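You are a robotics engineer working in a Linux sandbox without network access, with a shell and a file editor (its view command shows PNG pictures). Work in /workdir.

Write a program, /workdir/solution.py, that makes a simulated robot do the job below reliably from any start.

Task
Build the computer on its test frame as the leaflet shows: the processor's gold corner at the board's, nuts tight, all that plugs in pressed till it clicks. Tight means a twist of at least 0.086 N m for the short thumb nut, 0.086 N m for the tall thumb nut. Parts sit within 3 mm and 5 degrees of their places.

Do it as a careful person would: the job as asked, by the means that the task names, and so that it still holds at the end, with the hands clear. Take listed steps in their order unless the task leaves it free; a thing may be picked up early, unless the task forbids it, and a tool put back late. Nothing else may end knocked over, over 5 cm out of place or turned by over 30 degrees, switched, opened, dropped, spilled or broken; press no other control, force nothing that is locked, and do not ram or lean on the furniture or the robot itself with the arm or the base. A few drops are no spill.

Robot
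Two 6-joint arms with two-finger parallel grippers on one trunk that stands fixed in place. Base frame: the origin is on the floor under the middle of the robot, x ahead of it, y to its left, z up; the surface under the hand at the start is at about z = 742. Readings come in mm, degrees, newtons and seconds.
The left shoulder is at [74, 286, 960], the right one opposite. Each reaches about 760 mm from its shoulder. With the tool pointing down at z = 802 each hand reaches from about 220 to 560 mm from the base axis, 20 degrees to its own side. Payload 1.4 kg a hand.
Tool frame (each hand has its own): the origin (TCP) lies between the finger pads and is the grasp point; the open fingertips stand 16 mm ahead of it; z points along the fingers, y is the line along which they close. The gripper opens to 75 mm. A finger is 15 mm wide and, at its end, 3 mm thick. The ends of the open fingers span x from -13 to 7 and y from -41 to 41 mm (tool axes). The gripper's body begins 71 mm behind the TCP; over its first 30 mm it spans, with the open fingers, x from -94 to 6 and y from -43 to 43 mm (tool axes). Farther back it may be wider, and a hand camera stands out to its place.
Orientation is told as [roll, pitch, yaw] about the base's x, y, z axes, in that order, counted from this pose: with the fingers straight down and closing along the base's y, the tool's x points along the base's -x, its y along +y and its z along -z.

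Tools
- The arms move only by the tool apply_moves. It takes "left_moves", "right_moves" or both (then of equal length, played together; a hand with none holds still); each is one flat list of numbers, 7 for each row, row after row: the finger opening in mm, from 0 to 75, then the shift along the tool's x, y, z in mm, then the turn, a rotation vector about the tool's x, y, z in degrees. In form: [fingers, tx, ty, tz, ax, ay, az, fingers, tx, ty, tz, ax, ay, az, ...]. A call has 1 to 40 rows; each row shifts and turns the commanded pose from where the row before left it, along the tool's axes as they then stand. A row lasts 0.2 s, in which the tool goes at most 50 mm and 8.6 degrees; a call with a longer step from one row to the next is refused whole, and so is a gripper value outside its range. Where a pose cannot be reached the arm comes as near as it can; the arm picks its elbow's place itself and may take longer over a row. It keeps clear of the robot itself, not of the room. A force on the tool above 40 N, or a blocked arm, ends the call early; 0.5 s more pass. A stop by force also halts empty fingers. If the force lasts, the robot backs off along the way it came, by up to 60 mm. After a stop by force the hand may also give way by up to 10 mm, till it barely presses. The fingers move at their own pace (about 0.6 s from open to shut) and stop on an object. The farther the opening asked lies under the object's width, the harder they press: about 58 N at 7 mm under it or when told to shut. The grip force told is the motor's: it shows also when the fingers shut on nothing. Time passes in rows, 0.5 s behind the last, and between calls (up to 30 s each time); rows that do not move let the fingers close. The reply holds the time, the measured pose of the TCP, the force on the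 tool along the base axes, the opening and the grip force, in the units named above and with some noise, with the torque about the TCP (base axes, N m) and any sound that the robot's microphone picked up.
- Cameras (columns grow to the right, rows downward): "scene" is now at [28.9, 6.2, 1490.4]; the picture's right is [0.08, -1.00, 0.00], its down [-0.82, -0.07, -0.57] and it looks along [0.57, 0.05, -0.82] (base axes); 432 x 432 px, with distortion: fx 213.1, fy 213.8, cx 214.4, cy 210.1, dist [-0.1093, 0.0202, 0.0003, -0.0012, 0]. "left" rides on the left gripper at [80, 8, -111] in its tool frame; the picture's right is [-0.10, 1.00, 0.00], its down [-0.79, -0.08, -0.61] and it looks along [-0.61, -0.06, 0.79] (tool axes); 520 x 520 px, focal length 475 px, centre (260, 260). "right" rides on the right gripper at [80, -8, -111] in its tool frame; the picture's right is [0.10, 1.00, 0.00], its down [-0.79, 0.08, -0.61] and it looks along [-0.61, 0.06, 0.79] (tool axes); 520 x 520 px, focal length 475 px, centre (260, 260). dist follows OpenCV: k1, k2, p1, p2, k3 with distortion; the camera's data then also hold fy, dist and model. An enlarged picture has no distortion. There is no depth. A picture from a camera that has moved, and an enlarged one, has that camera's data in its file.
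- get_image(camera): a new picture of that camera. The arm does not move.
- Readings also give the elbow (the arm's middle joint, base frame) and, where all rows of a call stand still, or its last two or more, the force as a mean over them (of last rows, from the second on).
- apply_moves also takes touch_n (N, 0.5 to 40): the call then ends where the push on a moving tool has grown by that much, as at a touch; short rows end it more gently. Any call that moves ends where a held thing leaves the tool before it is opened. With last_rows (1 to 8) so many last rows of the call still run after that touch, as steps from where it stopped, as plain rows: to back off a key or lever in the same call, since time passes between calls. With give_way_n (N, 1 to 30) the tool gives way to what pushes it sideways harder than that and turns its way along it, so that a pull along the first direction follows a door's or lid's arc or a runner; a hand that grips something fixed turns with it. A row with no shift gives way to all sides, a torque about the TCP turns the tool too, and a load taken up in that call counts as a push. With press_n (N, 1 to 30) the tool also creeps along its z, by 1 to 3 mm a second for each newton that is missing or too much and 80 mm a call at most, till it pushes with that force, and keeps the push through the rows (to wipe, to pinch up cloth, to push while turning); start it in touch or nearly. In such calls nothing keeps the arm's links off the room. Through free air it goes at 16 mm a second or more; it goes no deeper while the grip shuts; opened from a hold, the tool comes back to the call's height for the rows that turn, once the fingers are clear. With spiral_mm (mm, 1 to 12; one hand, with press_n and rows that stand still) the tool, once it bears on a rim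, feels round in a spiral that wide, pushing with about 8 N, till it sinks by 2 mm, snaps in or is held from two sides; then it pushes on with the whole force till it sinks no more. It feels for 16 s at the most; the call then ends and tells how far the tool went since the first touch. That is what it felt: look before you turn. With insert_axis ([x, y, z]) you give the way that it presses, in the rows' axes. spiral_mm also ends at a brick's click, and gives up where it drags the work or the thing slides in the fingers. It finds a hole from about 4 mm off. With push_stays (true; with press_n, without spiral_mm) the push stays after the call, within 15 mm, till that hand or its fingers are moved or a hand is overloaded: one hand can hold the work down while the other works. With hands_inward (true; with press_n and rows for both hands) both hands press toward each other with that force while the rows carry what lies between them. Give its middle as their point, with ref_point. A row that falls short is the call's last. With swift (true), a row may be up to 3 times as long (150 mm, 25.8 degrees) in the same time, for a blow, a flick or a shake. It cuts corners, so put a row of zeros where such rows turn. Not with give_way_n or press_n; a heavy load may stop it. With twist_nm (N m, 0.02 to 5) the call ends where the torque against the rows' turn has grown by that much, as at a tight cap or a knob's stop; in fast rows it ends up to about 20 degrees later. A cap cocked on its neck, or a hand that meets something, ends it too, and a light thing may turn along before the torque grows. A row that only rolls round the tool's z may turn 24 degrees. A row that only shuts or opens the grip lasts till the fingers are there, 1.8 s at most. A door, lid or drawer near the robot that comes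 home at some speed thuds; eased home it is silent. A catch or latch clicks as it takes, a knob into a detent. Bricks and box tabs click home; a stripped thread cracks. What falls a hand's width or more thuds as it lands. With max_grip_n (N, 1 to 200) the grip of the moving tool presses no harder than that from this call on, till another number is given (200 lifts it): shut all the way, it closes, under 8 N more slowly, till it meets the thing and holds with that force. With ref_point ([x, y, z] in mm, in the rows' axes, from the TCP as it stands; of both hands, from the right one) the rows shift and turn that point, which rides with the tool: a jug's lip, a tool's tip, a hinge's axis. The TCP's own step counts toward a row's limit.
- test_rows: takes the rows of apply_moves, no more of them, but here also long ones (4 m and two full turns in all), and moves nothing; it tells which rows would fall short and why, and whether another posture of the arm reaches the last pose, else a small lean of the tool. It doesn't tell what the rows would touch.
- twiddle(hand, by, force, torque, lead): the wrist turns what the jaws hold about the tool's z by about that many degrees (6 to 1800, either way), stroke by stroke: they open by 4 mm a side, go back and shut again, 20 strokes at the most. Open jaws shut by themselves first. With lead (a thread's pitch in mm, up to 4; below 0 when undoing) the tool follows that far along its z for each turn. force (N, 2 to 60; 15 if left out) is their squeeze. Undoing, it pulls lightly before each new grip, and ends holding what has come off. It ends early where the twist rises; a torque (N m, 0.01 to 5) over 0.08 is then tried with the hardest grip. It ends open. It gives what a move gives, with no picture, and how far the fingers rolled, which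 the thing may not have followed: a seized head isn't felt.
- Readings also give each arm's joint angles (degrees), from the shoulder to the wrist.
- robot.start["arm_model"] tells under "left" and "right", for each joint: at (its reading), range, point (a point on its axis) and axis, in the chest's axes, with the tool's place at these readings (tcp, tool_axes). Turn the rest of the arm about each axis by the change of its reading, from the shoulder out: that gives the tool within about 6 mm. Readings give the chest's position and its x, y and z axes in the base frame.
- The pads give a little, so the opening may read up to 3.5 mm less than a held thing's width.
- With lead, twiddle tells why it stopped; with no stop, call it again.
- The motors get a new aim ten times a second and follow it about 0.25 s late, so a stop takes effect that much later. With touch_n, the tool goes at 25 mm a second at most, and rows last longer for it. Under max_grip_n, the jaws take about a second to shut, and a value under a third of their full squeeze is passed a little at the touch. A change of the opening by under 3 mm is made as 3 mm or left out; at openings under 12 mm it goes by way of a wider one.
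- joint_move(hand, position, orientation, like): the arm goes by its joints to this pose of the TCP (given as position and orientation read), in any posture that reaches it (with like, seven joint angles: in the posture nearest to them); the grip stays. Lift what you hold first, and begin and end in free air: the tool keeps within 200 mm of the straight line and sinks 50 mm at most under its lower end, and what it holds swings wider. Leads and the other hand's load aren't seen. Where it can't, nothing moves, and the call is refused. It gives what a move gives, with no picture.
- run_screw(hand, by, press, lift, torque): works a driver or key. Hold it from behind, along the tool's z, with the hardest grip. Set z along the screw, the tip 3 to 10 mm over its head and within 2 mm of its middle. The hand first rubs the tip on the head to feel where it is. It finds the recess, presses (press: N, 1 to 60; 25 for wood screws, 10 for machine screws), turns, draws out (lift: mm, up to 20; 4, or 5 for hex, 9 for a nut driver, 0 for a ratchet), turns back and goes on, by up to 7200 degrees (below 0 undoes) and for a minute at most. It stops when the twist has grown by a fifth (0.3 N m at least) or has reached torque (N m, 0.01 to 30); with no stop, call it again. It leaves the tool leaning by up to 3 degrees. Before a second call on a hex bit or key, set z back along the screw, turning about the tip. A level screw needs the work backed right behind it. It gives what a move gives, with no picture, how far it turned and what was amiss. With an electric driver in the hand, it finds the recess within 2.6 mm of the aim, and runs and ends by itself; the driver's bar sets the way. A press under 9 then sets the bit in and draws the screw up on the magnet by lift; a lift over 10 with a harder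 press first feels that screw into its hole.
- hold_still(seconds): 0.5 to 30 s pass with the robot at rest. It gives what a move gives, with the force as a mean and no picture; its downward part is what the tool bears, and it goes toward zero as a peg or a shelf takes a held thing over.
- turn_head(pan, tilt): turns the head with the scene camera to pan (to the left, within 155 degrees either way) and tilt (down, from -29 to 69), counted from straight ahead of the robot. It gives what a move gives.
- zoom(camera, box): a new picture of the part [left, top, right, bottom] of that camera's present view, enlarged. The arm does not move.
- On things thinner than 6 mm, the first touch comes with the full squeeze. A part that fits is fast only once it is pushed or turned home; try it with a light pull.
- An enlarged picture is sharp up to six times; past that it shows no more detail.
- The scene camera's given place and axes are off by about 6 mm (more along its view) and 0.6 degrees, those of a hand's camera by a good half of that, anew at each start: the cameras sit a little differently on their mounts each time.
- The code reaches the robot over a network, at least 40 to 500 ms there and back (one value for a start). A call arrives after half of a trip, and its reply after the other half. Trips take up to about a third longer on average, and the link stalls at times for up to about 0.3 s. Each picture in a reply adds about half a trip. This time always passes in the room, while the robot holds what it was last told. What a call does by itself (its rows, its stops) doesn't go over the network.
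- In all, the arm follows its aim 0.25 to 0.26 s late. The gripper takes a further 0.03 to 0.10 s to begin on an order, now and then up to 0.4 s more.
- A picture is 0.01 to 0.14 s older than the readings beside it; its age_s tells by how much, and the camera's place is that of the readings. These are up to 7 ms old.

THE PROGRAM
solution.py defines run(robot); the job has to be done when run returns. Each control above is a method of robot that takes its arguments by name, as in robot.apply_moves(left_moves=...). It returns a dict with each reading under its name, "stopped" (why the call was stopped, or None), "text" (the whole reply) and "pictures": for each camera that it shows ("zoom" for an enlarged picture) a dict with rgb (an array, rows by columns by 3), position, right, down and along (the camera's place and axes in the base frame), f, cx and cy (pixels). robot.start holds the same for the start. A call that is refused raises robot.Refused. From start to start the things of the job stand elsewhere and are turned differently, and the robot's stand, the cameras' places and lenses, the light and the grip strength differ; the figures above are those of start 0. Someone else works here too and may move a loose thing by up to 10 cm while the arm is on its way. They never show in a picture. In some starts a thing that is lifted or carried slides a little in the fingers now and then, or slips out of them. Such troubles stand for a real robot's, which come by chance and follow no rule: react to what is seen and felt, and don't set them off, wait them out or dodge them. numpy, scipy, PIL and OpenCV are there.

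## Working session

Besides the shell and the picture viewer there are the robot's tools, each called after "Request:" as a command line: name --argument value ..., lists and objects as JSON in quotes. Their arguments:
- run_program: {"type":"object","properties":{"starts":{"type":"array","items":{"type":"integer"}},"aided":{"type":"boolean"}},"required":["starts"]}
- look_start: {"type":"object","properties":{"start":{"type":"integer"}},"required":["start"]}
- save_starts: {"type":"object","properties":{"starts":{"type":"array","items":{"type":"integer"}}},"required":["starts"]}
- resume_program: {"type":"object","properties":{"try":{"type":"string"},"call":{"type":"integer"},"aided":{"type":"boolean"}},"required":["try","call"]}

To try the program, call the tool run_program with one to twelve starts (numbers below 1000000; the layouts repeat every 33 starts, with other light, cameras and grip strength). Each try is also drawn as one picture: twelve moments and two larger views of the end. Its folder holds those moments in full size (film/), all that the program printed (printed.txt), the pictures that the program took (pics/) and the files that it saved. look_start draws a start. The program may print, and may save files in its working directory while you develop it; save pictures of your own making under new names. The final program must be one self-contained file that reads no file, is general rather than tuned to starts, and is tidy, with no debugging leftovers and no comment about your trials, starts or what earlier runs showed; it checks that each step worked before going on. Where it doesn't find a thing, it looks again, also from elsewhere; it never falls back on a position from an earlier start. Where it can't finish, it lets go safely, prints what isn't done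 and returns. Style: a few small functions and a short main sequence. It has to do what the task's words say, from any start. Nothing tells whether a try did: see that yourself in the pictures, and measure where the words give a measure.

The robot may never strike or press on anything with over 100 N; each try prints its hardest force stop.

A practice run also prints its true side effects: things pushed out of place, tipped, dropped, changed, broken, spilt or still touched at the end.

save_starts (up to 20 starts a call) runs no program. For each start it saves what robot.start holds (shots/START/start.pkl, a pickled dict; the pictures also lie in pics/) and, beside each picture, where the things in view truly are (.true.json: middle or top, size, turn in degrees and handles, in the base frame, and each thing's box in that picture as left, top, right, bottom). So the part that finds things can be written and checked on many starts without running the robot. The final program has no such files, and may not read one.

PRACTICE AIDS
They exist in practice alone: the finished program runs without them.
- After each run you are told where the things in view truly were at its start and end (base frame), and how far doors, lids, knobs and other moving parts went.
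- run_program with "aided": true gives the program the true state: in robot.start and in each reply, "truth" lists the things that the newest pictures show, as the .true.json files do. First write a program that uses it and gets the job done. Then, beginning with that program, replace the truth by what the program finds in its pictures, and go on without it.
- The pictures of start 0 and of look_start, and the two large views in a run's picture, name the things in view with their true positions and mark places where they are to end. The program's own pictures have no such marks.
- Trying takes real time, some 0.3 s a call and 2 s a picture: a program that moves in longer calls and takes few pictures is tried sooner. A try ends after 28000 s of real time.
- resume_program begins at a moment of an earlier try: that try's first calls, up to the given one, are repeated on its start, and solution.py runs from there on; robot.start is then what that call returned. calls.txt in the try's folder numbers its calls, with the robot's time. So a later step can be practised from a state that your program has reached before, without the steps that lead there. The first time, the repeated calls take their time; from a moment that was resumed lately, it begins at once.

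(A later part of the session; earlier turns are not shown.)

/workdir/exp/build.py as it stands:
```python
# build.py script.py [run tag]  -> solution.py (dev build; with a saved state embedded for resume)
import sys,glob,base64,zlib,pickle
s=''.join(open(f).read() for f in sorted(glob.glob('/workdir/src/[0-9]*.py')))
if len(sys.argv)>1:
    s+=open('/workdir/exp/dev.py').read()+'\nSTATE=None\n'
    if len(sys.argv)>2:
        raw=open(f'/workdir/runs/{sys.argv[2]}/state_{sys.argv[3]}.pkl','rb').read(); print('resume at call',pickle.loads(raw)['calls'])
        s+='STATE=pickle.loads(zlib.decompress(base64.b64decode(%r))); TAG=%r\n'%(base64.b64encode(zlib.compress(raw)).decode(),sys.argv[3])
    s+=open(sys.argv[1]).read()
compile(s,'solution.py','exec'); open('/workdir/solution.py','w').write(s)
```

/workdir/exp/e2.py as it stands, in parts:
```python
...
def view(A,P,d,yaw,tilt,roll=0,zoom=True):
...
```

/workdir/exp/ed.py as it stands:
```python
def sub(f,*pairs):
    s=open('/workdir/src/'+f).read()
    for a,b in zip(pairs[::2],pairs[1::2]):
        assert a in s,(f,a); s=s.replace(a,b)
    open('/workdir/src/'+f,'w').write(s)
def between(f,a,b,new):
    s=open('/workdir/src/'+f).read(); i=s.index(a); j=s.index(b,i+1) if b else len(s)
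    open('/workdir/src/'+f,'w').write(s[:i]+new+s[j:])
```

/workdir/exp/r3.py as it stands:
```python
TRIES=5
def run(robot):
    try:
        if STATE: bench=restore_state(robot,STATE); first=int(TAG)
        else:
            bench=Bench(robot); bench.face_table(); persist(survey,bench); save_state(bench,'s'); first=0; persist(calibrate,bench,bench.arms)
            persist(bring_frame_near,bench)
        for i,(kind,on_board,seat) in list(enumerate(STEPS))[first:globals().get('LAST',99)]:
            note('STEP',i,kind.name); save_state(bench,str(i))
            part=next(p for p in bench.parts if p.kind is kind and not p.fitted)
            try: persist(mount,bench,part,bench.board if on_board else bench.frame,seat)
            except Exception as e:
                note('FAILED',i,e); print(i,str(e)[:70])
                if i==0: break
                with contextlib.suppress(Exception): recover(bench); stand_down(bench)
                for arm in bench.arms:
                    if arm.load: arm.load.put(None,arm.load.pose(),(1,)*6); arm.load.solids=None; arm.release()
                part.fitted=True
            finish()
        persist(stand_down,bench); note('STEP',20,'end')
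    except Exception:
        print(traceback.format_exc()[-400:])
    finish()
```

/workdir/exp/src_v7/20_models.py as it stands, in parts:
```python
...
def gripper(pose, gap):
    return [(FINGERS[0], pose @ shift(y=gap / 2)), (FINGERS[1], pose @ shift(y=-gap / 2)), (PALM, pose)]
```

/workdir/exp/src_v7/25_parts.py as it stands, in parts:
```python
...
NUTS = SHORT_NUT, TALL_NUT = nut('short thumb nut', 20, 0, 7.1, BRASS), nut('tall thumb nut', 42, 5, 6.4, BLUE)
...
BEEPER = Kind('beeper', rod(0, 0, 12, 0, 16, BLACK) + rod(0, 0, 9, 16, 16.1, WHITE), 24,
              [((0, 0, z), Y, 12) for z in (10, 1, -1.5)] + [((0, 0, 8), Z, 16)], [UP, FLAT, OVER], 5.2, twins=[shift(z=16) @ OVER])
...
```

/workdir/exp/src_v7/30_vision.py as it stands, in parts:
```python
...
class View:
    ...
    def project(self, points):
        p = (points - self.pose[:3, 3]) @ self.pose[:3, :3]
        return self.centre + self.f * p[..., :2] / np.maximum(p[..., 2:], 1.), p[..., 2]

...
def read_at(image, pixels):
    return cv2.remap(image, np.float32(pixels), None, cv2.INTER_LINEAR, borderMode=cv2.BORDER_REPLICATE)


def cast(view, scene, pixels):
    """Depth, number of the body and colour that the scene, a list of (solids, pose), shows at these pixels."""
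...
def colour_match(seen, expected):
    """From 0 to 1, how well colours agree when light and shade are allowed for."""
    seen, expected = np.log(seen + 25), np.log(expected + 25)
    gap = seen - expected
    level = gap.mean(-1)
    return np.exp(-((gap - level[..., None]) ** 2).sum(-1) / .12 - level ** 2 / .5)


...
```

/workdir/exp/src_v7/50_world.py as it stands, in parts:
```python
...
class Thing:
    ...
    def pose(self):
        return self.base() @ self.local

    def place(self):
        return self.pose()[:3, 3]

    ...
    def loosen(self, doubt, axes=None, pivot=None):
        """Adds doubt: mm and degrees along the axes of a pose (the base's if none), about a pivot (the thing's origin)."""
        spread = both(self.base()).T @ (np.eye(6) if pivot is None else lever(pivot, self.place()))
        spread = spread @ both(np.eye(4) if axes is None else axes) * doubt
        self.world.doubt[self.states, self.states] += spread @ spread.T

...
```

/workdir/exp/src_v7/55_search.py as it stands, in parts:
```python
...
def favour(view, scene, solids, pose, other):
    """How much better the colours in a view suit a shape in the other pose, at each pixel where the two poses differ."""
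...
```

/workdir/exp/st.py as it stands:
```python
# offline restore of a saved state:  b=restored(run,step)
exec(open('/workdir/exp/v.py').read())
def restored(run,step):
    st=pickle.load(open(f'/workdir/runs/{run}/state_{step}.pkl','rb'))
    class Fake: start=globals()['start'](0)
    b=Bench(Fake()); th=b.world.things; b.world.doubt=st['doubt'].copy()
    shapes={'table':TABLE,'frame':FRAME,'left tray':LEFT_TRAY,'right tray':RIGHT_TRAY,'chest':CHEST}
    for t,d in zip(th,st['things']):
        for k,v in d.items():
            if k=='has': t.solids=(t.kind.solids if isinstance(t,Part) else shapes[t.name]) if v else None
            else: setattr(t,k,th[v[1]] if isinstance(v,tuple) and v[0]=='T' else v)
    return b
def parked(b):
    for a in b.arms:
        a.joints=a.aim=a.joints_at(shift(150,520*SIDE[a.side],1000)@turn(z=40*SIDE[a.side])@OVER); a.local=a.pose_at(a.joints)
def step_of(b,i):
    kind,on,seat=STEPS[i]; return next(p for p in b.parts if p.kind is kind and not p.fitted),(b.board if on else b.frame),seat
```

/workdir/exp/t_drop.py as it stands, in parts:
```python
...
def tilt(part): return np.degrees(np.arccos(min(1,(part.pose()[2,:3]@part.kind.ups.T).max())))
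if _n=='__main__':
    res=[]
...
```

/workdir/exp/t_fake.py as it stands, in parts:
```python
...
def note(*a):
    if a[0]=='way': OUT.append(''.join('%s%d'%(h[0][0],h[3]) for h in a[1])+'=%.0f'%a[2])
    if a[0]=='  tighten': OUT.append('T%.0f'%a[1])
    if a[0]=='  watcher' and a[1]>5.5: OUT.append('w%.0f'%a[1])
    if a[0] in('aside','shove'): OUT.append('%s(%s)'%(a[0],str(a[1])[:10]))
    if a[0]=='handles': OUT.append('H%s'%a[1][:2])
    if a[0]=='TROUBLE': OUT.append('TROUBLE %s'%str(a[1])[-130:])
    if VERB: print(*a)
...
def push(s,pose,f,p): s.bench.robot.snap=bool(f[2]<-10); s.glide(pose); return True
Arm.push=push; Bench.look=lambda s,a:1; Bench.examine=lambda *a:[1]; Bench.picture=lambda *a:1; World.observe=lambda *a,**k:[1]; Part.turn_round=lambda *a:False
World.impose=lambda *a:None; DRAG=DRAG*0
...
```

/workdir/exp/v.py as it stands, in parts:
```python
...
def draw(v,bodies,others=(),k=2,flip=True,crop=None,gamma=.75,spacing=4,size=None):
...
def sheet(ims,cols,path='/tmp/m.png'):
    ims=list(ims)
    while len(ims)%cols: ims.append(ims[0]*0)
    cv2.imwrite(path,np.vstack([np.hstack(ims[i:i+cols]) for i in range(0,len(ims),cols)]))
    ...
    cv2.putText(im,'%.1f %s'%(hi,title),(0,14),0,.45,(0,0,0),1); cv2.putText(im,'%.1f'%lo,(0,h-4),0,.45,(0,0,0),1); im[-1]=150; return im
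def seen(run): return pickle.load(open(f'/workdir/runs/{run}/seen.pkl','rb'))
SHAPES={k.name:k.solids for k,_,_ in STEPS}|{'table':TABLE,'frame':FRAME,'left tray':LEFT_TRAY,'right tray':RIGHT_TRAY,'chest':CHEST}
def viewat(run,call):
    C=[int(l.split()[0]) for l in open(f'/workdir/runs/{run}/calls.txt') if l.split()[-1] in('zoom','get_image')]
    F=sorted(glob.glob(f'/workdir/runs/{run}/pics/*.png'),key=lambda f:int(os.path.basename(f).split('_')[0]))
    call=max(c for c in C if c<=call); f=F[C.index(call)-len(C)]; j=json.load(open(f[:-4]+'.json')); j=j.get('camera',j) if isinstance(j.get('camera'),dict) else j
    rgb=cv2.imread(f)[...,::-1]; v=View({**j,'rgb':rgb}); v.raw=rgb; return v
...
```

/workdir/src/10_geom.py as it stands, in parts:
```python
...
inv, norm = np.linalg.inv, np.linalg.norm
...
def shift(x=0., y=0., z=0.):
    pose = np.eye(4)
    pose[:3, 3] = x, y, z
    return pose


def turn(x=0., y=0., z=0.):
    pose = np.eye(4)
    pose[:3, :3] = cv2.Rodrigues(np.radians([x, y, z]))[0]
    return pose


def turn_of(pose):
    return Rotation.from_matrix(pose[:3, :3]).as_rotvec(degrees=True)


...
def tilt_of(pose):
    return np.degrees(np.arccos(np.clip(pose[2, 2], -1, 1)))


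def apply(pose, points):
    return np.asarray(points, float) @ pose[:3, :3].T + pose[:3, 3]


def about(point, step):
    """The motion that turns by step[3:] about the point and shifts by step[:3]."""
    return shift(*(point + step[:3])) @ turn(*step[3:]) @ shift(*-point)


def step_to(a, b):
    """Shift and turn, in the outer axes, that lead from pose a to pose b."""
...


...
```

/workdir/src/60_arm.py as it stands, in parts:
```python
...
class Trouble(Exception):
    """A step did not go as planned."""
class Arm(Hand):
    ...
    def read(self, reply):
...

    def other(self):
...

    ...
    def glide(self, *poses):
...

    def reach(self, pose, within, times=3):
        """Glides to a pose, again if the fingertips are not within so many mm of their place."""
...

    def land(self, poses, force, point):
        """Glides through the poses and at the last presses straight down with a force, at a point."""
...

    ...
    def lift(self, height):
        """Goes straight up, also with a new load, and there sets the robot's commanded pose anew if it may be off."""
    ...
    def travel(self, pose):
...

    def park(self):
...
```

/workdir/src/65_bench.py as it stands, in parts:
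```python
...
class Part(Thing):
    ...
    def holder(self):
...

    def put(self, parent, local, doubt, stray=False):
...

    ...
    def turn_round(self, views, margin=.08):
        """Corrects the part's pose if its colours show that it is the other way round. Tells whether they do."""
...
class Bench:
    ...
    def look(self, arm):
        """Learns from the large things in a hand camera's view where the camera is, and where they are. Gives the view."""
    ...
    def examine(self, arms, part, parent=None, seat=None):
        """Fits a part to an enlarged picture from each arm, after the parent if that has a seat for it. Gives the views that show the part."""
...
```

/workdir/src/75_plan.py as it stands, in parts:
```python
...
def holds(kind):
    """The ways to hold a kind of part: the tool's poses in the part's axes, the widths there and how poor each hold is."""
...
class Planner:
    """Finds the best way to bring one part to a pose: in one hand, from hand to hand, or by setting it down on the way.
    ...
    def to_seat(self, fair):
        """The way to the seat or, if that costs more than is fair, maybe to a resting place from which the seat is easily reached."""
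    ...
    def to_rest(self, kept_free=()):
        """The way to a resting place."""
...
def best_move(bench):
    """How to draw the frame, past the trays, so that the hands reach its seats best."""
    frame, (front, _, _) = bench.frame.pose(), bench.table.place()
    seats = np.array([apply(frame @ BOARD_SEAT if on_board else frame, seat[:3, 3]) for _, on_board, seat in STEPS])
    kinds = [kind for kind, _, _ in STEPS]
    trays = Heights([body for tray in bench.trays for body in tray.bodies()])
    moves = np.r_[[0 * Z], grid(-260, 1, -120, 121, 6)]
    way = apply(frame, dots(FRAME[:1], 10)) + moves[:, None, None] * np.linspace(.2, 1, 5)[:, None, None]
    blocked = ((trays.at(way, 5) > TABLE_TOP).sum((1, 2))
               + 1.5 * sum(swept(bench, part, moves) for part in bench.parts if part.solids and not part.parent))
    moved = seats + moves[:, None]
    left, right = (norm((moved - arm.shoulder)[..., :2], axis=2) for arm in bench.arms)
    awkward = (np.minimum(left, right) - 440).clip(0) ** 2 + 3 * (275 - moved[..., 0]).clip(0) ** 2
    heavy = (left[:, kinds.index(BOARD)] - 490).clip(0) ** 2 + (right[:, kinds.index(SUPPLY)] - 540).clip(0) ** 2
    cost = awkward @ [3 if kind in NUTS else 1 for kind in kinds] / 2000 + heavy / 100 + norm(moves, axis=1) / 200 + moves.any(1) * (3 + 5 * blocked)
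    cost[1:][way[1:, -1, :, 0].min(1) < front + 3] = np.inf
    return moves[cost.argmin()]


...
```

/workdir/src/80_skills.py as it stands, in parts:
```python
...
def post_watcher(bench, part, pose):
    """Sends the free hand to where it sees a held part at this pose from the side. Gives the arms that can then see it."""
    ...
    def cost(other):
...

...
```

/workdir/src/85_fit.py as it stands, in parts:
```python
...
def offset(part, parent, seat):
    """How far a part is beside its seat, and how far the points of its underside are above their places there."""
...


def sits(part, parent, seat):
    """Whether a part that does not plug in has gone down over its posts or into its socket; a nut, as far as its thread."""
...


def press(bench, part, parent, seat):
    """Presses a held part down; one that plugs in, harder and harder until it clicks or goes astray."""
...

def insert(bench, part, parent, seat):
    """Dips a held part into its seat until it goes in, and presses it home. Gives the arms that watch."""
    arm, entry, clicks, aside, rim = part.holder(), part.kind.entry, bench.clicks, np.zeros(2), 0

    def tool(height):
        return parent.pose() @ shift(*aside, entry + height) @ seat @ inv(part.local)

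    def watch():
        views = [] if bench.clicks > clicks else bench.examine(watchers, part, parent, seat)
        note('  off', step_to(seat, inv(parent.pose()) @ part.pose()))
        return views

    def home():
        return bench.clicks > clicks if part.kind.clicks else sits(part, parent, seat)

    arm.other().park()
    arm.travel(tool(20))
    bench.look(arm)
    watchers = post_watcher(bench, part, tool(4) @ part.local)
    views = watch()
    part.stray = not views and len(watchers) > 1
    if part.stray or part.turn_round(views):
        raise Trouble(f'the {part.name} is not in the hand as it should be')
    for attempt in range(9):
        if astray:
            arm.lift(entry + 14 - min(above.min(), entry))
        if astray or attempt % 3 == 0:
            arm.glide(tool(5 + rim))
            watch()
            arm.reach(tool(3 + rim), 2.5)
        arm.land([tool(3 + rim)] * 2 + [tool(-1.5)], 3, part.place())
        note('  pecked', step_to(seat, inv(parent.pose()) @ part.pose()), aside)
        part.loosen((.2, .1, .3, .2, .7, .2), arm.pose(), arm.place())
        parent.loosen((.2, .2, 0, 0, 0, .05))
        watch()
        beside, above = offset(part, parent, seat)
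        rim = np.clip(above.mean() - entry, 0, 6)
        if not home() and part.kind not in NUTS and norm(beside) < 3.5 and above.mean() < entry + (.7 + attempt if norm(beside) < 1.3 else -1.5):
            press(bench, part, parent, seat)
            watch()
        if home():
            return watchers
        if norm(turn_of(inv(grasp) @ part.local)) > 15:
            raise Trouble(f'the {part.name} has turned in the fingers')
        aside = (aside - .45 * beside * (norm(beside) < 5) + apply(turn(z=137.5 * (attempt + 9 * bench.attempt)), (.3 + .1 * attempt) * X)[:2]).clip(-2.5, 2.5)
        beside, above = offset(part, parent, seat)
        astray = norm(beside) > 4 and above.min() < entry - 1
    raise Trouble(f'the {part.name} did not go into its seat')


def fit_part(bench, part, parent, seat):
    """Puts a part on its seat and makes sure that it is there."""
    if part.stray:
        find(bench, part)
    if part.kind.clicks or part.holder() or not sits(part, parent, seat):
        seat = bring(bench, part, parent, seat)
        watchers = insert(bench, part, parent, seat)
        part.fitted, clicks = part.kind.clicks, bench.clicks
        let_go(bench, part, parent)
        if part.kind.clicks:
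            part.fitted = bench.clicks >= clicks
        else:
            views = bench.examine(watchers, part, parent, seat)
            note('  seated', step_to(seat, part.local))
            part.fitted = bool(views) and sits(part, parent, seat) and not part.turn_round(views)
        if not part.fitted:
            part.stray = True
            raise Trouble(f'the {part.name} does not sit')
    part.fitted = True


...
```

```bash
cd /workdir; cat > /tmp/e.py <<'EOF'
exec(open('/workdir/exp/ed.py').read())
between('85_fit.py',"def insert(","def fit_part",'''def insert(bench, part, parent, seat):
    """Dips a held part into its seat until it goes in, and presses it home. Gives the arms that watch."""
    arm, entry, clicks, grasp = part.holder(), part.kind.entry, bench.clicks, part.local
    aside, rim, astray = np.zeros(2), 0, False

    def tool(height):
        return parent.pose() @ shift(*aside, entry + height) @ seat @ inv(part.local)

    def watch():
        views = [] if bench.clicks > clicks else bench.examine(watchers, part, parent, seat)
        note('  off', step_to(seat, inv(parent.pose()) @ part.pose()))
        return views

    def home():
        return bench.clicks > clicks if part.kind.clicks else sits(part, parent, seat)

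    arm.other().park()
    arm.travel(tool(20))
    bench.look(arm)
    watchers = post_watcher(bench, part, tool(4) @ part.local)
    views = watch()
    part.stray = not views and len(watchers) > 1
    if part.stray or part.turn_round(views):
        raise Trouble(f'the {part.name} is not in the hand as it should be')
    for attempt in range(9):
        if norm(turn_of(inv(grasp) @ part.local)) > 15:
            raise Trouble(f'the {part.name} has turned in the fingers')
        if astray:
            arm.lift(14 + max(entry - offset(part, parent, seat)[1].min(), 0))
        if astray or attempt % 3 == 0:
            arm.glide(tool(5 + rim))
            watch()
            arm.reach(tool(3 + rim), 2.5)
        arm.land([tool(3 + rim)] * 2 + [tool(-1.5)], 3, part.place())
        note('  pecked', step_to(seat, inv(parent.pose()) @ part.pose()), aside)
        part.loosen((.2, .1, .3, .2, .7, .2), arm.pose(), arm.place())
        parent.loosen((.2, .2, 0, 0, 0, .05))
        watch()
        beside, above = offset(part, parent, seat)
        rim, astray = np.clip(above.mean() - entry, 0, 6), norm(beside) > (4 if above.min() < entry - 1 else 7)
        if not home() and part.kind not in NUTS and norm(beside) < 3.5 and above.mean() < entry + (.7 + attempt if norm(beside) < 1.3 else -1.5):
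            press(bench, part, parent, seat)
            watch()
            astray = norm(offset(part, parent, seat)[0]) > 4
        if home():
            return watchers
        spiral = apply(turn(z=137.5 * (attempt + 9 * bench.attempt)), (.3 + .1 * attempt) * X)[:2]
        aside = (aside - .45 * beside.clip(-4, 4) + spiral).clip(-2.5, 2.5)
    raise Trouble(f'the {part.name} did not go into its seat')


''')
s=open('/workdir/exp/t_fake.py').read()
s=s.replace("Bench.picture=lambda *a:1;","Bench.picture=lambda *a:1;")
open('/workdir/exp/t_fake.py','w').write(s)
EOF
python /tmp/e.py; time W=900 bash exp/fk.sh 2 9 14 6
```

```text
2 H[-56.   0.]|0 l0=2|1 l4=13 l40r100=8 T3 (26s)|2 l55=5 T3|3 aside(boot stick) l20=10 l0=2 (21s)|4 r6l101=9|5 l0=1|6 l15=2|7 r0=1|8 r10=1|9 r5=3|10 l28=4 T2|11 l5=1 T3|12 aside(power supp) r20=6 r0=1 (20s)|13 r35l60=12|14 r40=2|15 r15=1|16 r25=3|17 l0=12 r45l90=9|18 r5=1|19 r25=2 sim 1769 cpu 181
9 aside(cooler fan) H[-92.  30.]|0 l20=5|1 l6r124=10 T3|2 l46=5 T3|3 l0=2|4 l6r151=7|5 l5=1|6 l0=1|7 r30=2|8 r10=1|9 r15=1|10 l25r102=6 T3|11 l18r104=7 T3|12 r15=1|13 r40=3|14 r15=1|15 r35=3|16 r35=5|17 l5=2|18 r50=10 r4l105=5 (24s)|19 r40=3 sim 1643 cpu 140
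14 aside(beeper) H[-62.  90.] H[-2.  0.]|0 l15=5|1 l15r119=10 T7|2 l17r128=10 T3|3 l10=3|4 r20l84=8|5 l25=2|6 l15=1|7 r45=6|8 r20=1|9 r25=2|10 l20=1 T4|11 l24r110=6 T3|12 r35=3|13 r15l90=23 r5l90=15 (34s)|14 r15=1|15 r40=2|16 r40=4|17 l5=2|18 r40=4|19 r40=3 sim 1823 cpu 174
6 H[-62.  42.]|0 l10=3|1 l15=8 l45=4 T3 (24s)|2 l1r86=8 T2|3 r10=4|4 l17r112=10|5 l5=1|6 l25=2|7 r0=1|8 r5=1|9 r5=1|10 l35=4 T3|11 l7r118=5 T2|12 r0=1|13 r0=1|14 r25=2|15 r20=1|16 r20=1|17 r35=2|18 r25=2|19 r35=3 sim 1524 cpu 140
real	5m22.235s
user	9m49.909s
sys	0m8.180s
```

```bash
cd /workdir; cat > /tmp/e.py <<'EOF'
exec(open('/workdir/exp/ed.py').read())
sub('75_plan.py',"    cost[1:][way[1:, -1, :, 0].min(1) < front + 3] = np.inf","    cost[1:][(way[1:, -1, :, 0].min(1) < front + 3) | (norm(moves[1:], axis=1) < 12)] = np.inf")
EOF
python /tmp/e.py; cat > /tmp/w.py <<'EOF'
exec(open('/workdir/exp/st.py').read())
for ang in(30,-30,45,-45):
    b=restored('027_start9',0); parked(b); part,parent,seat=step_of(b,0)
    way=Planner(b,part,parent.pose()@seat).to_seat(10); h=way.holds[-1]; arm=h.arm
    tool=h.tool@about(8*Z,np.r_[0*Z,ang*Y])
    part.put(arm,inv(tool),(1,)*6); arm.gap=h.width-1; b.attempt=1
    P=Planner(b,part,parent.pose()@seat); t=time.time(); w=P.to_seat(10)
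    print(ang,'to_seat',w.cost,time.time()-t, w.goal if w.goal is None else w.goal[:3,3])
    t=time.time(); w=Planner(b,part).to_rest(); print('  rest',w.cost,w.goal[:3,3],tilt_of(w.goal),180-tilt_of(w.goal@tool),time.time()-t)
EOF
python /tmp/w.py
```

```text
30 to_seat 1.6521578614116361 0.2581479549407959 [420.43  68.45 764.22]
  rest 2.6022836852029423 [614.51 291.57 765.07] 30.008621708420442 20.008622984142164 2.324617624282837
-30 to_seat 1.3445994598960174 0.25411558151245117 [420.43  68.45 764.22]
  rest 2.1119008831323884 [608.16 291.68 763.81] 0.01477698921326229 50.008620586247474 2.2343695163726807
45 to_seat inf 2.2376272678375244 [420.43  68.45 764.22]
  rest 3.130858219723087 [618.05 291.51 767.31] 50.00862058624745 25.008622226652847 2.195425033569336
-45 to_seat inf 2.192629337310791 [420.43  68.45 764.22]
  rest 2.145987128404875 [604.13 291.76 764.24] 19.99138392404758 45.00862078847345 2.178112506866455
```

```bash
cd /workdir; python exp/build.py exp/r3.py
```

```text
(no output)
```

Request:
run_program --starts '[9,6,8,12]' --aided true

```text
start 9: the program ran to its end; ended at 2182 s after 1146 calls; force stops 0; side effects: none; picture: runs/028_start9/film.png
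truly, at the start (base frame, mm): test frame middle [512.0, 2.0, 758.0], turned -92.0 degrees; main board middle [618.0, 293.0, 779.0], turned -91.0 degrees; processor middle [386.0, 244.0, 758.0], turned -1.0 degrees; finned cooler middle [358.0, -304.0, 765.0], turned -140.0 degrees; power supply middle [540.0, -354.0, 788.0], turned -90.0 degrees; short thumb nut middle [379.0, 361.0, 756.0], turned -11.0 degrees; tall thumb nut middle [404.0, 419.0, 748.0], turned -124.0 degrees; memory module middle [525.0, -192.0, 766.0], turned -90.0 degrees; solid state drive middle [670.0, -193.0, 798.0], turned -90.0 degrees; aerial middle [685.0, -298.0, 802.0], turned -90.0 degrees; short thumb nut middle [328.0, 318.0, 750.0], turned -14.0 degrees; tall thumb nut middle [500.0, 341.0, 755.0], turned -146.0 degrees; memory module middle [525.0, -234.0, 766.0], turned -90.0 degrees; solid state drive middle [670.0, -238.0, 798.0], turned -90.0 degrees; graphics card middle [525.0, -281.0, 782.0], turned -90.0 degrees; cooler fan middle [339.0, -110.0, 749.0], turned -107.0 degrees
truly, at the end (base frame, mm): test frame middle [422.0, 33.0, 758.0], turned -90.0 degrees; main board middle [428.0, 74.0, 779.0], turned -90.0 degrees; finned cooler middle [415.0, 61.0, 789.0], turned -90.0 degrees; power supply middle [426.0, -93.0, 790.0], turned -90.0 degrees; short thumb nut middle [350.0, 29.0, 774.0], turned 149.0 degrees; memory module middle [416.0, 120.0, 783.0], turned -90.0 degrees; solid state drive middle [469.0, -43.0, 800.0], turned -90.0 degrees; aerial middle [524.0, 178.0, 816.0], turned 17.0 degrees; tall thumb nut middle [460.0, 61.0, 795.0], turned -7.0 degrees; memory module middle [415.0, 2.0, 783.0], turned -90.0 degrees; solid state drive middle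 [385.0, -42.0, 800.0], turned -90.0 degrees; aerial middle [521.0, -109.0, 816.0], turned -15.0 degrees; graphics card middle [420.0, 158.0, 799.0], turned -90.0 degrees; cooler fan middle [415.0, 61.0, 807.0], turned 180.0 degrees; beeper middle [469.0, 27.0, 774.0], turned -11.0 degrees; boot stick middle [324.0, -66.0, 775.0], turned 90.0 degrees

start 6: the program ran to its end; ended at 3138 s after 1597 calls; force stops 0; side effects: none; picture: runs/028_start6/film.png
truly, at the start (base frame, mm): test frame middle [462.0, -139.0, 758.0], turned -1.0 degrees; main board middle [515.0, 203.0, 779.0], turned -88.0 degrees; processor middle [287.0, 139.0, 758.0], turned 2.0 degrees; finned cooler middle [233.0, -257.0, 763.0], turned -176.0 degrees; power supply middle [486.0, -448.0, 788.0], turned 98.0 degrees; short thumb nut middle [228.0, 289.0, 750.0], turned 93.0 degrees; tall thumb nut middle [374.0, 321.0, 748.0], turned 72.0 degrees; memory module middle [425.0, -292.0, 766.0], turned -90.0 degrees; solid state drive middle [570.0, -293.0, 798.0], turned -90.0 degrees; aerial middle [585.0, -398.0, 802.0], turned -90.0 degrees; short thumb nut middle [274.0, 186.0, 755.0], turned -59.0 degrees; tall thumb nut middle [360.0, 215.0, 754.0], turned 178.0 degrees; memory module middle [425.0, -334.0, 766.0], turned -90.0 degrees; solid state drive middle [570.0, -338.0, 798.0], turned -90.0 degrees; graphics card middle [425.0, -381.0, 782.0], turned -90.0 degrees; cooler fan middle [290.0, -448.0, 755.0], turned -90.0 degrees
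truly, at the end (base frame, mm): test frame middle [388.0, -88.0, 758.0], turned -3.0 degrees; main board middle [348.0, -81.0, 779.0], turned -3.0 degrees; finned cooler middle [359.0, -95.0, 789.0], turned 177.0 degrees; power supply middle [513.0, -91.0, 790.0], turned 177.0 degrees; tall thumb nut middle [357.0, -139.0, 795.0], turned -120.0 degrees; memory module middle [302.0, -91.0, 783.0], turned -3.0 degrees; solid state drive middle [466.0, -46.0, 800.0], turned -3.0 degrees; aerial middle [248.0, 19.0, 816.0], turned -107.0 degrees; tall thumb nut middle [362.0, -49.0, 795.0], turned -15.0 degrees; memory module middle [419.0, -97.0, 783.0], turned -3.0 degrees; solid state drive middle [462.0, -129.0, 800.0], turned -3.0 degrees; aerial middle [535.0, 4.0, 816.0], turned -79.0 degrees; graphics card middle [263.0, -85.0, 799.0], turned -3.0 degrees; cooler fan middle [359.0, -95.0, 807.0], turned 87.0 degrees; beeper middle [414.0, 69.0, 750.0], turned 15.0 degrees; orange box middle [420.0, 447.0, 758.0], turned -90.0 degrees
4 the beeper is not in the hand as it should be

start 8: the program ran to its end; ended at 2784 s after 1392 calls; force stops 0; side effects: none; picture: runs/028_start8/film.png
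truly, at the start (base frame, mm): test frame middle [448.0, -21.0, 758.0], turned -5.0 degrees; main board middle [573.0, 269.0, 779.0], turned -88.0 degrees; processor middle [345.0, 205.0, 758.0], turned 2.0 degrees; finned cooler middle [385.0, -286.0, 765.0], turned 180.0 degrees; power supply middle [505.0, -387.0, 788.0], turned -92.0 degrees; short thumb nut middle [368.0, 351.0, 756.0], turned -91.0 degrees; tall thumb nut middle [462.0, 346.0, 755.0], turned 75.0 degrees; memory module middle [496.0, -225.0, 766.0], turned -92.0 degrees; solid state drive middle [641.0, -230.0, 798.0], turned -92.0 degrees; aerial middle [652.0, -336.0, 802.0], turned -92.0 degrees; short thumb nut middle [280.0, 273.0, 749.0], turned -15.0 degrees; tall thumb nut middle [428.0, 293.0, 755.0], turned 129.0 degrees; memory module middle [495.0, -267.0, 766.0], turned -92.0 degrees; solid state drive middle [639.0, -275.0, 798.0], turned -92.0 degrees; aerial middle [650.0, -391.0, 802.0], turned -92.0 degrees; graphics card middle [493.0, -314.0, 782.0], turned -92.0 degrees
truly, at the end (base frame, mm): test frame middle [420.0, -69.0, 758.0], turned -1.0 degrees; main board middle [380.0, -62.0, 779.0], turned -1.0 degrees; finned cooler middle [391.0, -74.0, 789.0], turned 178.0 degrees; power supply middle [546.0, -67.0, 790.0], turned -2.0 degrees; short thumb nut middle [423.0, -141.0, 774.0], turned 160.0 degrees; tall thumb nut middle [390.0, -119.0, 795.0], turned -19.0 degrees; memory module middle [333.0, -73.0, 783.0], turned -1.0 degrees; solid state drive middle [497.0, -24.0, 800.0], turned -2.0 degrees; aerial middle [278.0, 35.0, 816.0], turned 43.0 degrees; short thumb nut middle [307.0, 14.0, 774.0], turned -138.0 degrees; tall thumb nut middle [392.0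, -29.0, 795.0], turned -45.0 degrees; memory module middle [451.0, -76.0, 783.0], turned -2.0 degrees; solid state drive middle [495.0, -108.0, 800.0], turned -2.0 degrees; aerial middle [565.0, 28.0, 816.0], turned -90.0 degrees; graphics card middle [295.0, -68.0, 799.0], turned -1.0 degrees; cooler fan middle [391.0, -74.0, 807.0], turned 179.0 degrees
4 the beeper is not in the hand as it should be

start 12: the program ran to its end; ended at 2547 s after 1240 calls; force stops 0; side effects: none; picture: runs/028_start12/film.png
truly, at the start (base frame, mm): test frame middle [484.0, 10.0, 758.0], turned 0.0 degrees; main board middle [569.0, 239.0, 779.0], turned -91.0 degrees; processor middle [338.0, 189.0, 758.0], turned -1.0 degrees; finned cooler middle [281.0, -229.0, 759.0], turned -3.0 degrees; power supply middle [523.0, -371.0, 788.0], turned 102.0 degrees; short thumb nut middle [371.0, 371.0, 750.0], turned -178.0 degrees; tall thumb nut middle [425.0, 358.0, 748.0], turned -89.0 degrees; memory module middle [495.0, -222.0, 766.0], turned -91.0 degrees; solid state drive middle [640.0, -225.0, 798.0], turned -91.0 degrees; aerial middle [653.0, -331.0, 802.0], turned -91.0 degrees; short thumb nut middle [282.0, 330.0, 750.0], turned -90.0 degrees; tall thumb nut middle [418.0, 204.0, 755.0], turned -66.0 degrees; memory module middle [495.0, -264.0, 766.0], turned -91.0 degrees; solid state drive middle [639.0, -270.0, 798.0], turned -91.0 degrees; graphics card middle [494.0, -312.0, 782.0], turned -91.0 degrees; cooler fan middle [458.0, -150.0, 749.0], turned 92.0 degrees
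truly, at the end (base frame, mm): test frame middle [413.0, -45.0, 758.0], turned 4.0 degrees; main board middle [372.0, -43.0, 779.0], turned 4.0 degrees; finned cooler middle [384.0, -53.0, 789.0], turned 5.0 degrees; power supply middle [538.0, -31.0, 790.0], turned 4.0 degrees; short thumb nut middle [423.0, -117.0, 774.0], turned 122.0 degrees; tall thumb nut middle [388.0, -99.0, 795.0], turned 135.0 degrees; memory module middle [327.0, -58.0, 783.0], turned 4.0 degrees; solid state drive middle [485.0, 7.0, 800.0], turned 4.0 degrees; aerial middle [261.0, 44.0, 816.0], turned 3.0 degrees; short thumb nut middle [292.0, 26.0, 774.0], turned -176.0 degrees; tall thumb nut middle [381.0, -9.0, 795.0], turned 7.0 degrees; memory module middle [445.0, -49.0, 783.0], turned 4.0 degrees; solid state drive middle [491.0, -77.0, 800.0], turned 4.0 degrees; aerial middle [547.0, 65.0, 816.0], turned -102.0 degrees; graphics card middle [288.0, -57.0, 799.0], turned 5.0 degrees; cooler fan middle [384.0, -53.0, 807.0], turned 95.0 degrees
```

```bash
cd /workdir; python exp/sum.py 028_start9 028_start6 028_start8 028_start12; for s in 6 8; do echo; awk '$3=="STEP"{s=$4} s==4 && ($3=="twin"||$3=="way"||$3=="TROUBLE"||$3=="aside")' runs/028_start$s/trace.txt | cut -c1-200; done
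```

```text
028_start9 start | 0:main@125 l. | 1:sn@154 ll..... | 2:sn@306 l. | 3:proc@400 l.. | 4:beep@431 lr.<snap> | 5:wire@481 l.<snap> | 6:coin@508 l.<snap> | 7:memo@540 r REACH@542 r..<snap> | 8:memo@588 r.<snap> | 9:finn@620 r. | 10:tn@654 lr. | 11:tn@762 lr. | 12:cool@870 r..<snap> | 13:grap@910 r.<snap> | 14:powe@940 r.. | 15:soli@980 r..<snap> | 16:soli@1011 r.<snap> | 17:boot@1040 l.<snap> | 18:aeri@1069 rl.<snap> | 19:aeri@1118 r.<snap> | 20:end@1146 

028_start6 start | 0:main@82 l. | 1:sn@110 ll. | 2:sn@229 lr.. | 3:proc@345 r. | 4:beep@373 lr the beeper is not in the hand @414 rr the beeper is not in the hand @449 rl......... NOGO@539 l......... NOGO@617 llr the beeper is not in the hand @671 | 5:wire@684 l.<snap> | 6:coin@711 l..<snap> | 7:memo@750 r.<snap> | 8:memo@781 r.<snap> | 9:finn@811 r. | 10:tn@848 l.. | 11:tn@939 lr. | 12:cool@1045 r.<snap> | 13:grap@1082 r the graphics card has slipped @1093 r........ the graphics card has turned i@1216 r...... the graphics card has turned i@1299 r....<snap> | 14:powe@1381 r. | 15:soli@1421 r..<snap> | 16:soli@1454 r.<snap> | 17:boot@1483 r.<snap> | 18:aeri@1515 r....<snap> | 19:aeri@1561 r..<snap> | 20:end@1597 

028_start8 start | 0:main@57 l. | 1:sn@87 l. | 2:sn@186 lr. | 3:proc@294 l. | 4:beep@322 lr the beeper is not in the hand @362 rr the beeper is not in the hand @398 rl......... NOGO@516 l the beeper is not in the hand @548 lr the beeper is not in the hand @574 | 5:wire@586 l.<snap> | 6:coin@611 l......... NOGO@668 l.<snap> | 7:memo@690 r.<snap> | 8:memo@721 r.<snap> | 9:finn@753 r. | 10:tn@788 lr. | 11:tn@896 lr REACH@931 r REACH@939 rr. | 12:cool@1061 r..<snap> | 13:grap@1099 r the graphics card has slipped @1111 r.<snap> | 14:powe@1167 r. | 15:soli@1204 r..<snap> | 16:soli@1235 r.<snap> | 17:boot@1263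 llr.<snap> | 18:aeri@1332 r.<snap> | 19:aeri@1359 r.<snap> | 20:end@1392 

028_start12 start | 0:main@107 l. | 1:sn@135 lr... | 2:sn@254 ll. | 3:proc@368 l. | 4:beep@397 lr MISS@432 lr the beeper is not in the hand @455 rl the beeper is not in the hand @480 lr.<snap> | 5:wire@541 l.<snap> | 6:coin@571 l.....<snap> | 7:memo@643 r.<snap> | 8:memo@673 r.<snap> | 9:finn@703 r. | 10:tn@736 l...... | 11:tn@844 l. | 12:cool@932 r.<snap> | 13:grap@967 r the graphics card has slipped @977 r.<snap> | 14:powe@1050 l. | 15:soli@1087 r.<snap> | 16:soli@1117 r.<snap> | 17:boot@1144 r.<snap> | 18:aeri@1177 r.<snap> | 19:aeri@1208 r.<snap> | 20:end@1240 


380 t804   twin 225 -0.57
380 t804 way [('left', np.int64(12), array([13.9, -0. ,  5. ]), 26), ('right', np.int64(12), array([-7.6,  0. , 23.3]), 121)] 10.11 [398.3 -35.7 765.8]
383 t842   twin 250 -0.21
414 t893   twin 181 0.55
414 t893 TROUBLE the beeper is not in the hand as it should be
416 t898 way [('right', np.float64(11.2), array([ 9.8, -0. , -8.9]), 30)] 10.25 [427.   79.  758.1]
431 t958   twin 337 -0.4
431 t958 way [('right', np.int64(12), array([ 4.5, -2.6, 21.1]), 25)] 2.29 [398.5 -35.8 765.8]
434 t967   twin 186 -0.49
449 t989   twin 138 0.7
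449 t989 TROUBLE the beeper is not in the hand as it should be
451 t993 way [('right', np.float64(11.5), array([-5.2, -3. , -6.3]), 25), ('left', np.float64(12.0), array([ 0.8, -1.3, 27.2]), 175)] 7.12 [398.6 -35.8 765.8]
475 t1050   twin 0 0.0
539 t1128 TROUBLE the beeper did not go into its seat
563 t1171 way [('left', np.float64(11.5), array([ 2.5, -3. , 25.4]), 1)] 1.02 [397.7 -37.2 765.9]
571 t1197   twin 0 0.0
617 t1251 TROUBLE the beeper did not go into its seat
619 t1255 way [('left', np.float64(11.2), array([ 1.3, -2. , 24.9]), 1)] 4.41 [305.  81. 742.]
635 t1317   twin 451 -0.75
635 t1317 way [('left', np.int64(12), array([  0.9,   0.5, -11.3]), 4), ('right', np.int64(12), array([ 3.6, -6.2, 22.4]), 151)] 7.89 [397.7 -37.6 765.8]
640 t1342   twin 220 -0.79
671 t1400   twin 307 0.68
671 t1400 TROUBLE the beeper is not in the hand as it should be
673 t1405 aside beeper

329 t686   twin 102 0.59
329 t686 way [('left', np.int64(12), array([14.7, -3.9, -0.3]), 16), ('right', np.int64(12), array([-0. , -1.5, 27.2]), 89)] 10.01 [423.8 -25.8 766. ]
332 t720   twin 95 -0.66
362 t769   twin 356 0.62
362 t769 TROUBLE the beeper is not in the hand as it should be
364 t774 way [('right', np.float64(11.5), array([ -0. ,   1.2, -15.7]), 5)] 7.89 [355.   87.  758.1]
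381 t844   twin 473 -0.84
381 t844 way [('right', np.int64(12), array([ 1.1,  4.1, 21.6]), 20)] 2.16 [423.8 -25.8 766. ]
385 t865   twin 248 -0.75
398 t884   twin 200 0.77
398 t884 TROUBLE the beeper is not in the hand as it should be
400 t889 way [('right', np.float64(11.5), array([-0.9,  3.4, -7.7]), 20), ('left', np.float64(12.0), array([-1.4, -0.4, 26.2]), 175)] 6.9 [423.7 -25.7 765.9]
424 t944   twin 1 0.03
516 t1048 TROUBLE the beeper did not go into its seat
540 t1089 way [('left', np.float64(11.0), array([-1.9, -0.4, 24.2]), 1)] 0.98 [424.  -24.7 765.9]
548 t1112   twin 85 0.65
548 t1112 TROUBLE the beeper is not in the hand as it should be
551 t1118 way [('left', np.float64(11.0), array([ 1.6, -0.4, -8.5]), 6), ('right', np.float64(12.0), array([ 3.4,  6. , 24.8]), 154)] 6.58 [424.2 -24.6 765.9]
574 t1170   twin 164 0.44
574 t1170 TROUBLE the beeper is not in the hand as it should be
576 t1174 aside beeper
```

```bash
cd /workdir; cat exp/show.py; python exp/show.py 028_start6 4 380 380n 383n 413n 414n 431n 434n 448n 449n 635n 640n 670n 671n
```

```text
# show.py run cols size call[n] ...   (n = no marks)
exec(open('/workdir/exp/v.py').read())
run,cols,size=sys.argv[1],int(sys.argv[2]),int(sys.argv[3])
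if os.path.exists('/tmp/m.png'): os.remove('/tmp/m.png')
def one(c):
    r=run
    if ':' in c: r,c=c.split(':')
    return shot(r,int(c.rstrip('n')),size=size,marks=not c.endswith('n'))
sheet([one(c) for c in sys.argv[4:]],cols)
```

View /tmp/m.png

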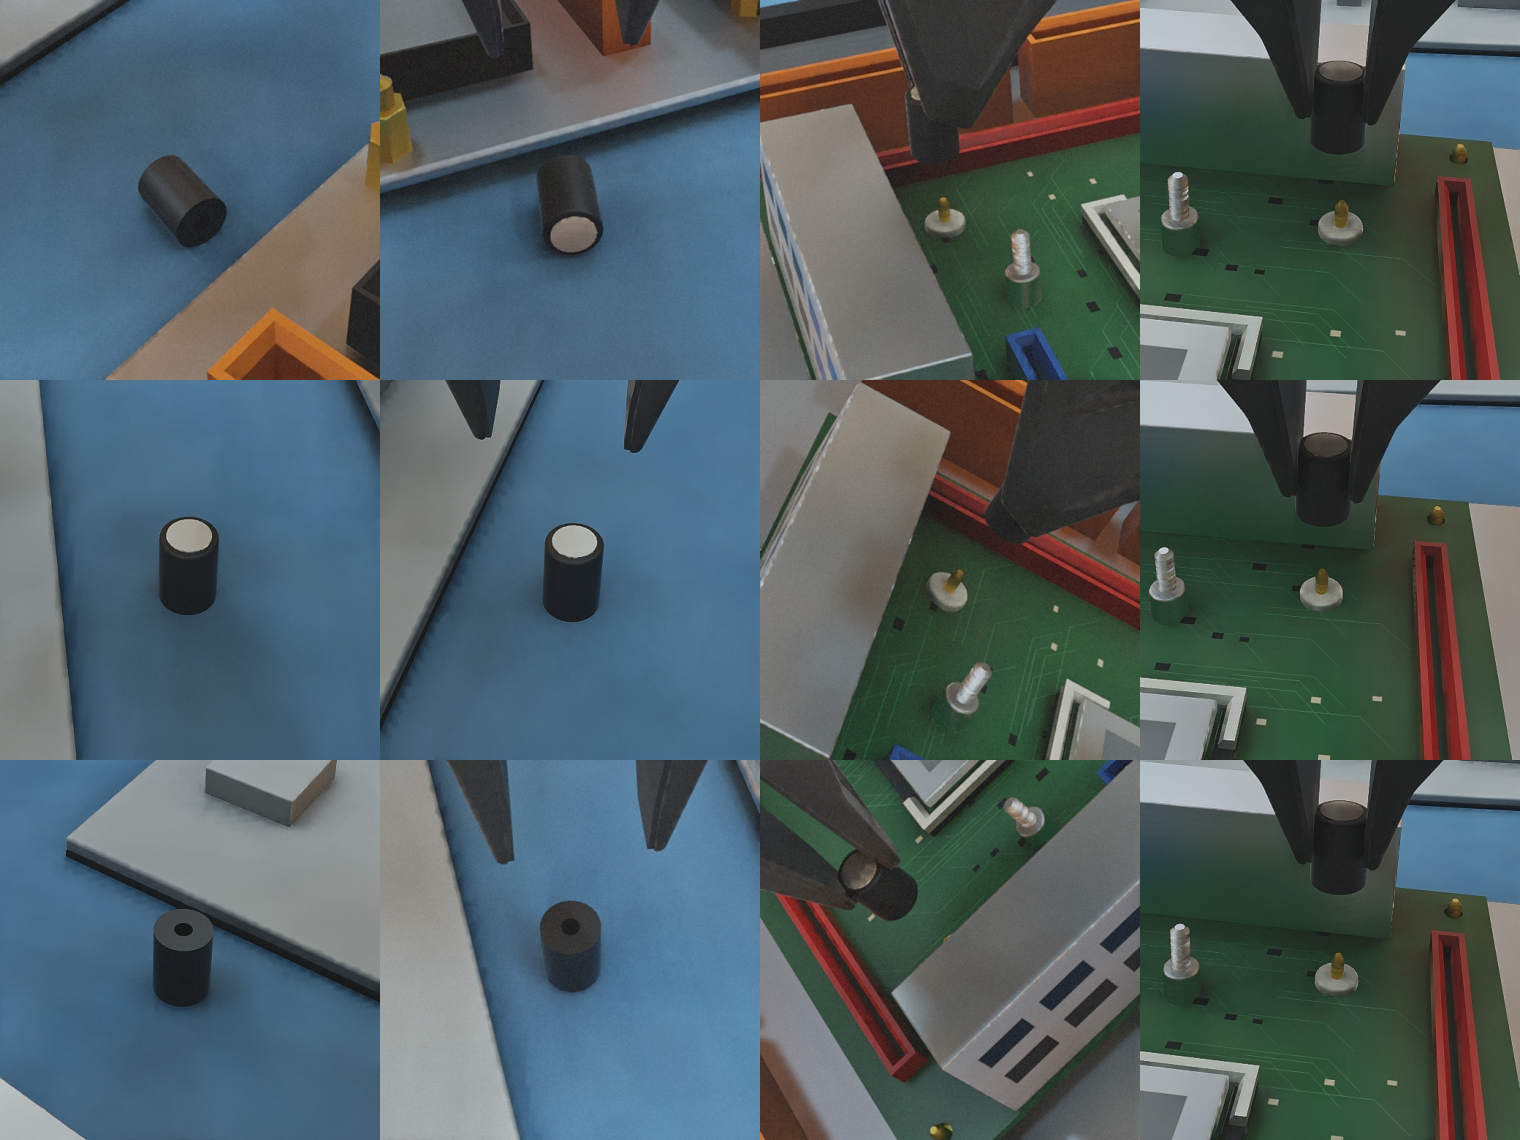

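```bash
cd /workdir; cat > /tmp/tw.py <<'EOF'
exec(open('/workdir/exp/v.py').read())
def favour2(view, scene, solids, pose, other):
    corners = view.project(apply(pose, np.concatenate([solid.box for solid in solids])))[0].clip(0, view.size - 1)
    pixels = np.stack(np.meshgrid(*np.linspace(corners.min(0), corners.max(0), 60).T), -1)
    (_, owner, first), (_, _, second) = (cast(view, [(solids, p), *scene], pixels.reshape(-1, 2)) for p in (pose, other))
    seen, differ = read_at(view.rgb, pixels).reshape(-1, 3), (owner == 0) & (norm(first - second, axis=1) > 80)
    border = (owner == 0) & ~differ & (cv2.dilate(np.uint8(differ).reshape(60, 60), np.ones((5, 5))).ravel() > 0)
    if not border.any(): return []
    seen = seen * np.median(first[border].sum(1) / (seen[border].sum(1) + 9))
    return list((colour_match(seen, second) - colour_match(seen, first))[differ])
if __name__=='__main__':
    out=[]
    for run in sorted(os.listdir('runs')):
        if run[:3] not in('025','027','028') or not os.path.exists(f'runs/{run}/seen.pkl'): continue
        E=[e for e in seen(run)['seen'] if e['name']=='beeper' and e['support'] and e['call']]
        last=-99
        for e in E:
            if e['call']-last<4 and e['call']-last!=1 or sum(o[0]==run and abs(o[1]-e['call'])<25 for o in out)>=3: continue
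            last=e['call']
            v=viewat(run,e['call']); v.pose=e['camera']
            scene=[(SHAPES[n],P) for n,P in e['poses'] if n not in('beeper',)]+[b for P,g in e['hands'] for b in gripper(P,g)]
            out.append((run,e['call'],v,scene,e['pose']))
    pickle.dump([(r,c,dict(rgb=v.rgb,raw=v.raw,pose=v.pose,f=v.f,centre=v.centre,size=v.size),[([(s.points,s.colour) for s in b],P) for b,P in sc if len(b)<8 ],p) for r,c,v,sc,p in out][:0],open('/tmp/x.pkl','wb'))
    res=[]
    for run,c,v,scene,P in out:
        a=favour(v,scene,BEEPER.solids,P,P@BEEPER.twins[0]); b=favour2(v,scene,BEEPER.solids,P,P@BEEPER.twins[0])
        if len(a)<25: continue
        white=(v.pose[:3,3]-apply(P,8*Z))@P[:3,2]>0   # the model shows its white end
        sa,sb=sum(a)/(len(a)+20),sum(b)/(len(b)+45)
        sgn=-1 if white else 1   # >0 : looks white
        u=v.project(apply(P,8*Z))[0]; w=int(v.f*30/norm(v.pose[:3,3]-P[:3,3]))
        im=draw(v,[],crop=(u,w),size=100); im=cv2.resize(im,(100,100))
        cv2.putText(im,'%.2f %.2f'%(sgn*sb,sgn*sa),(1,11),0,.38,(0,255,255),1)
        res.append((sgn*sb,im))
    print(len(res)); res.sort(key=lambda r:r[0]); sheet([r[1] for r in res][:165],15)
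EOF
time python /tmp/tw.py
```

```text
105
real	0m10.515s
user	0m9.605s
sys	0m0.694s
```

View /tmp/m.png

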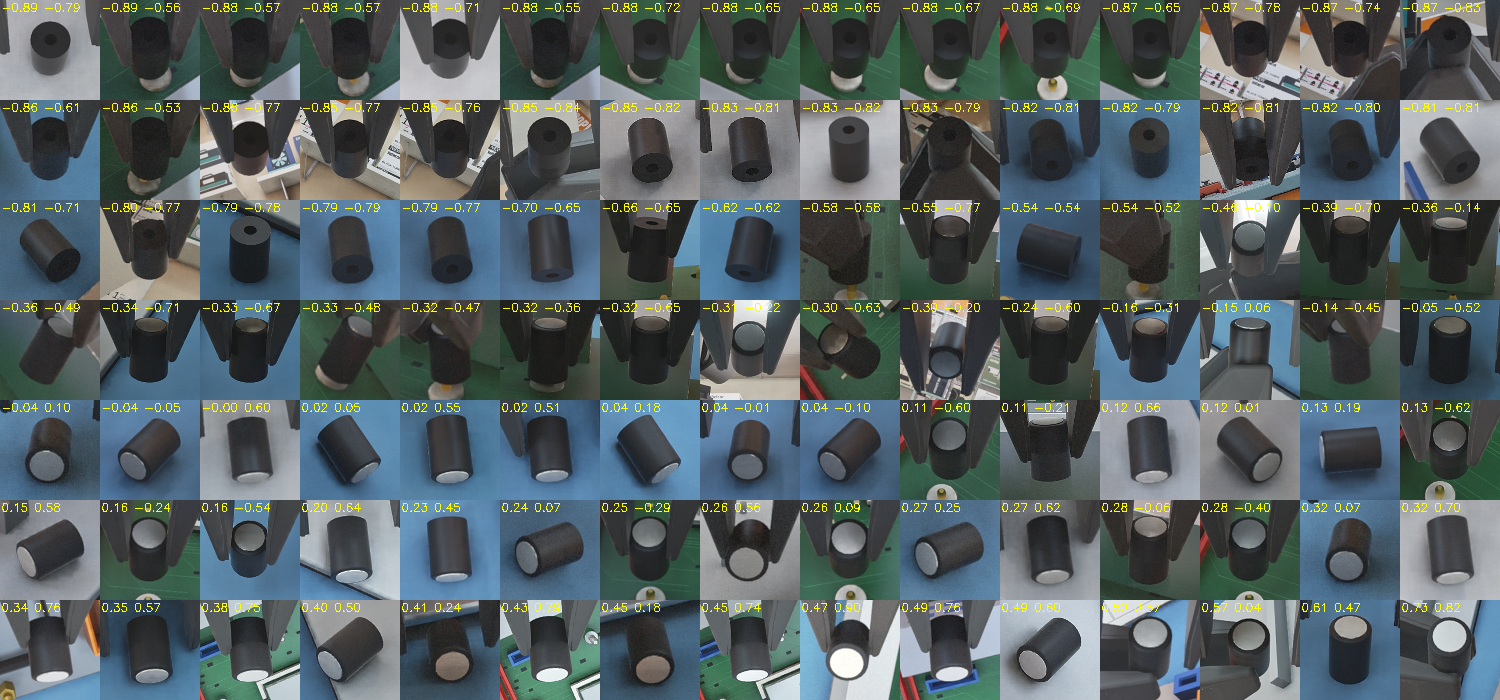

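```bash
cd /workdir; sed -i "s/^if __name__=='__main__':/if __name__=='__main__':\n    BEEPER.solids[1].colour=np.full(3,float(sys.argv[1]))/" /tmp/tw.py; python /tmp/tw.py 112
```

```text
102
```

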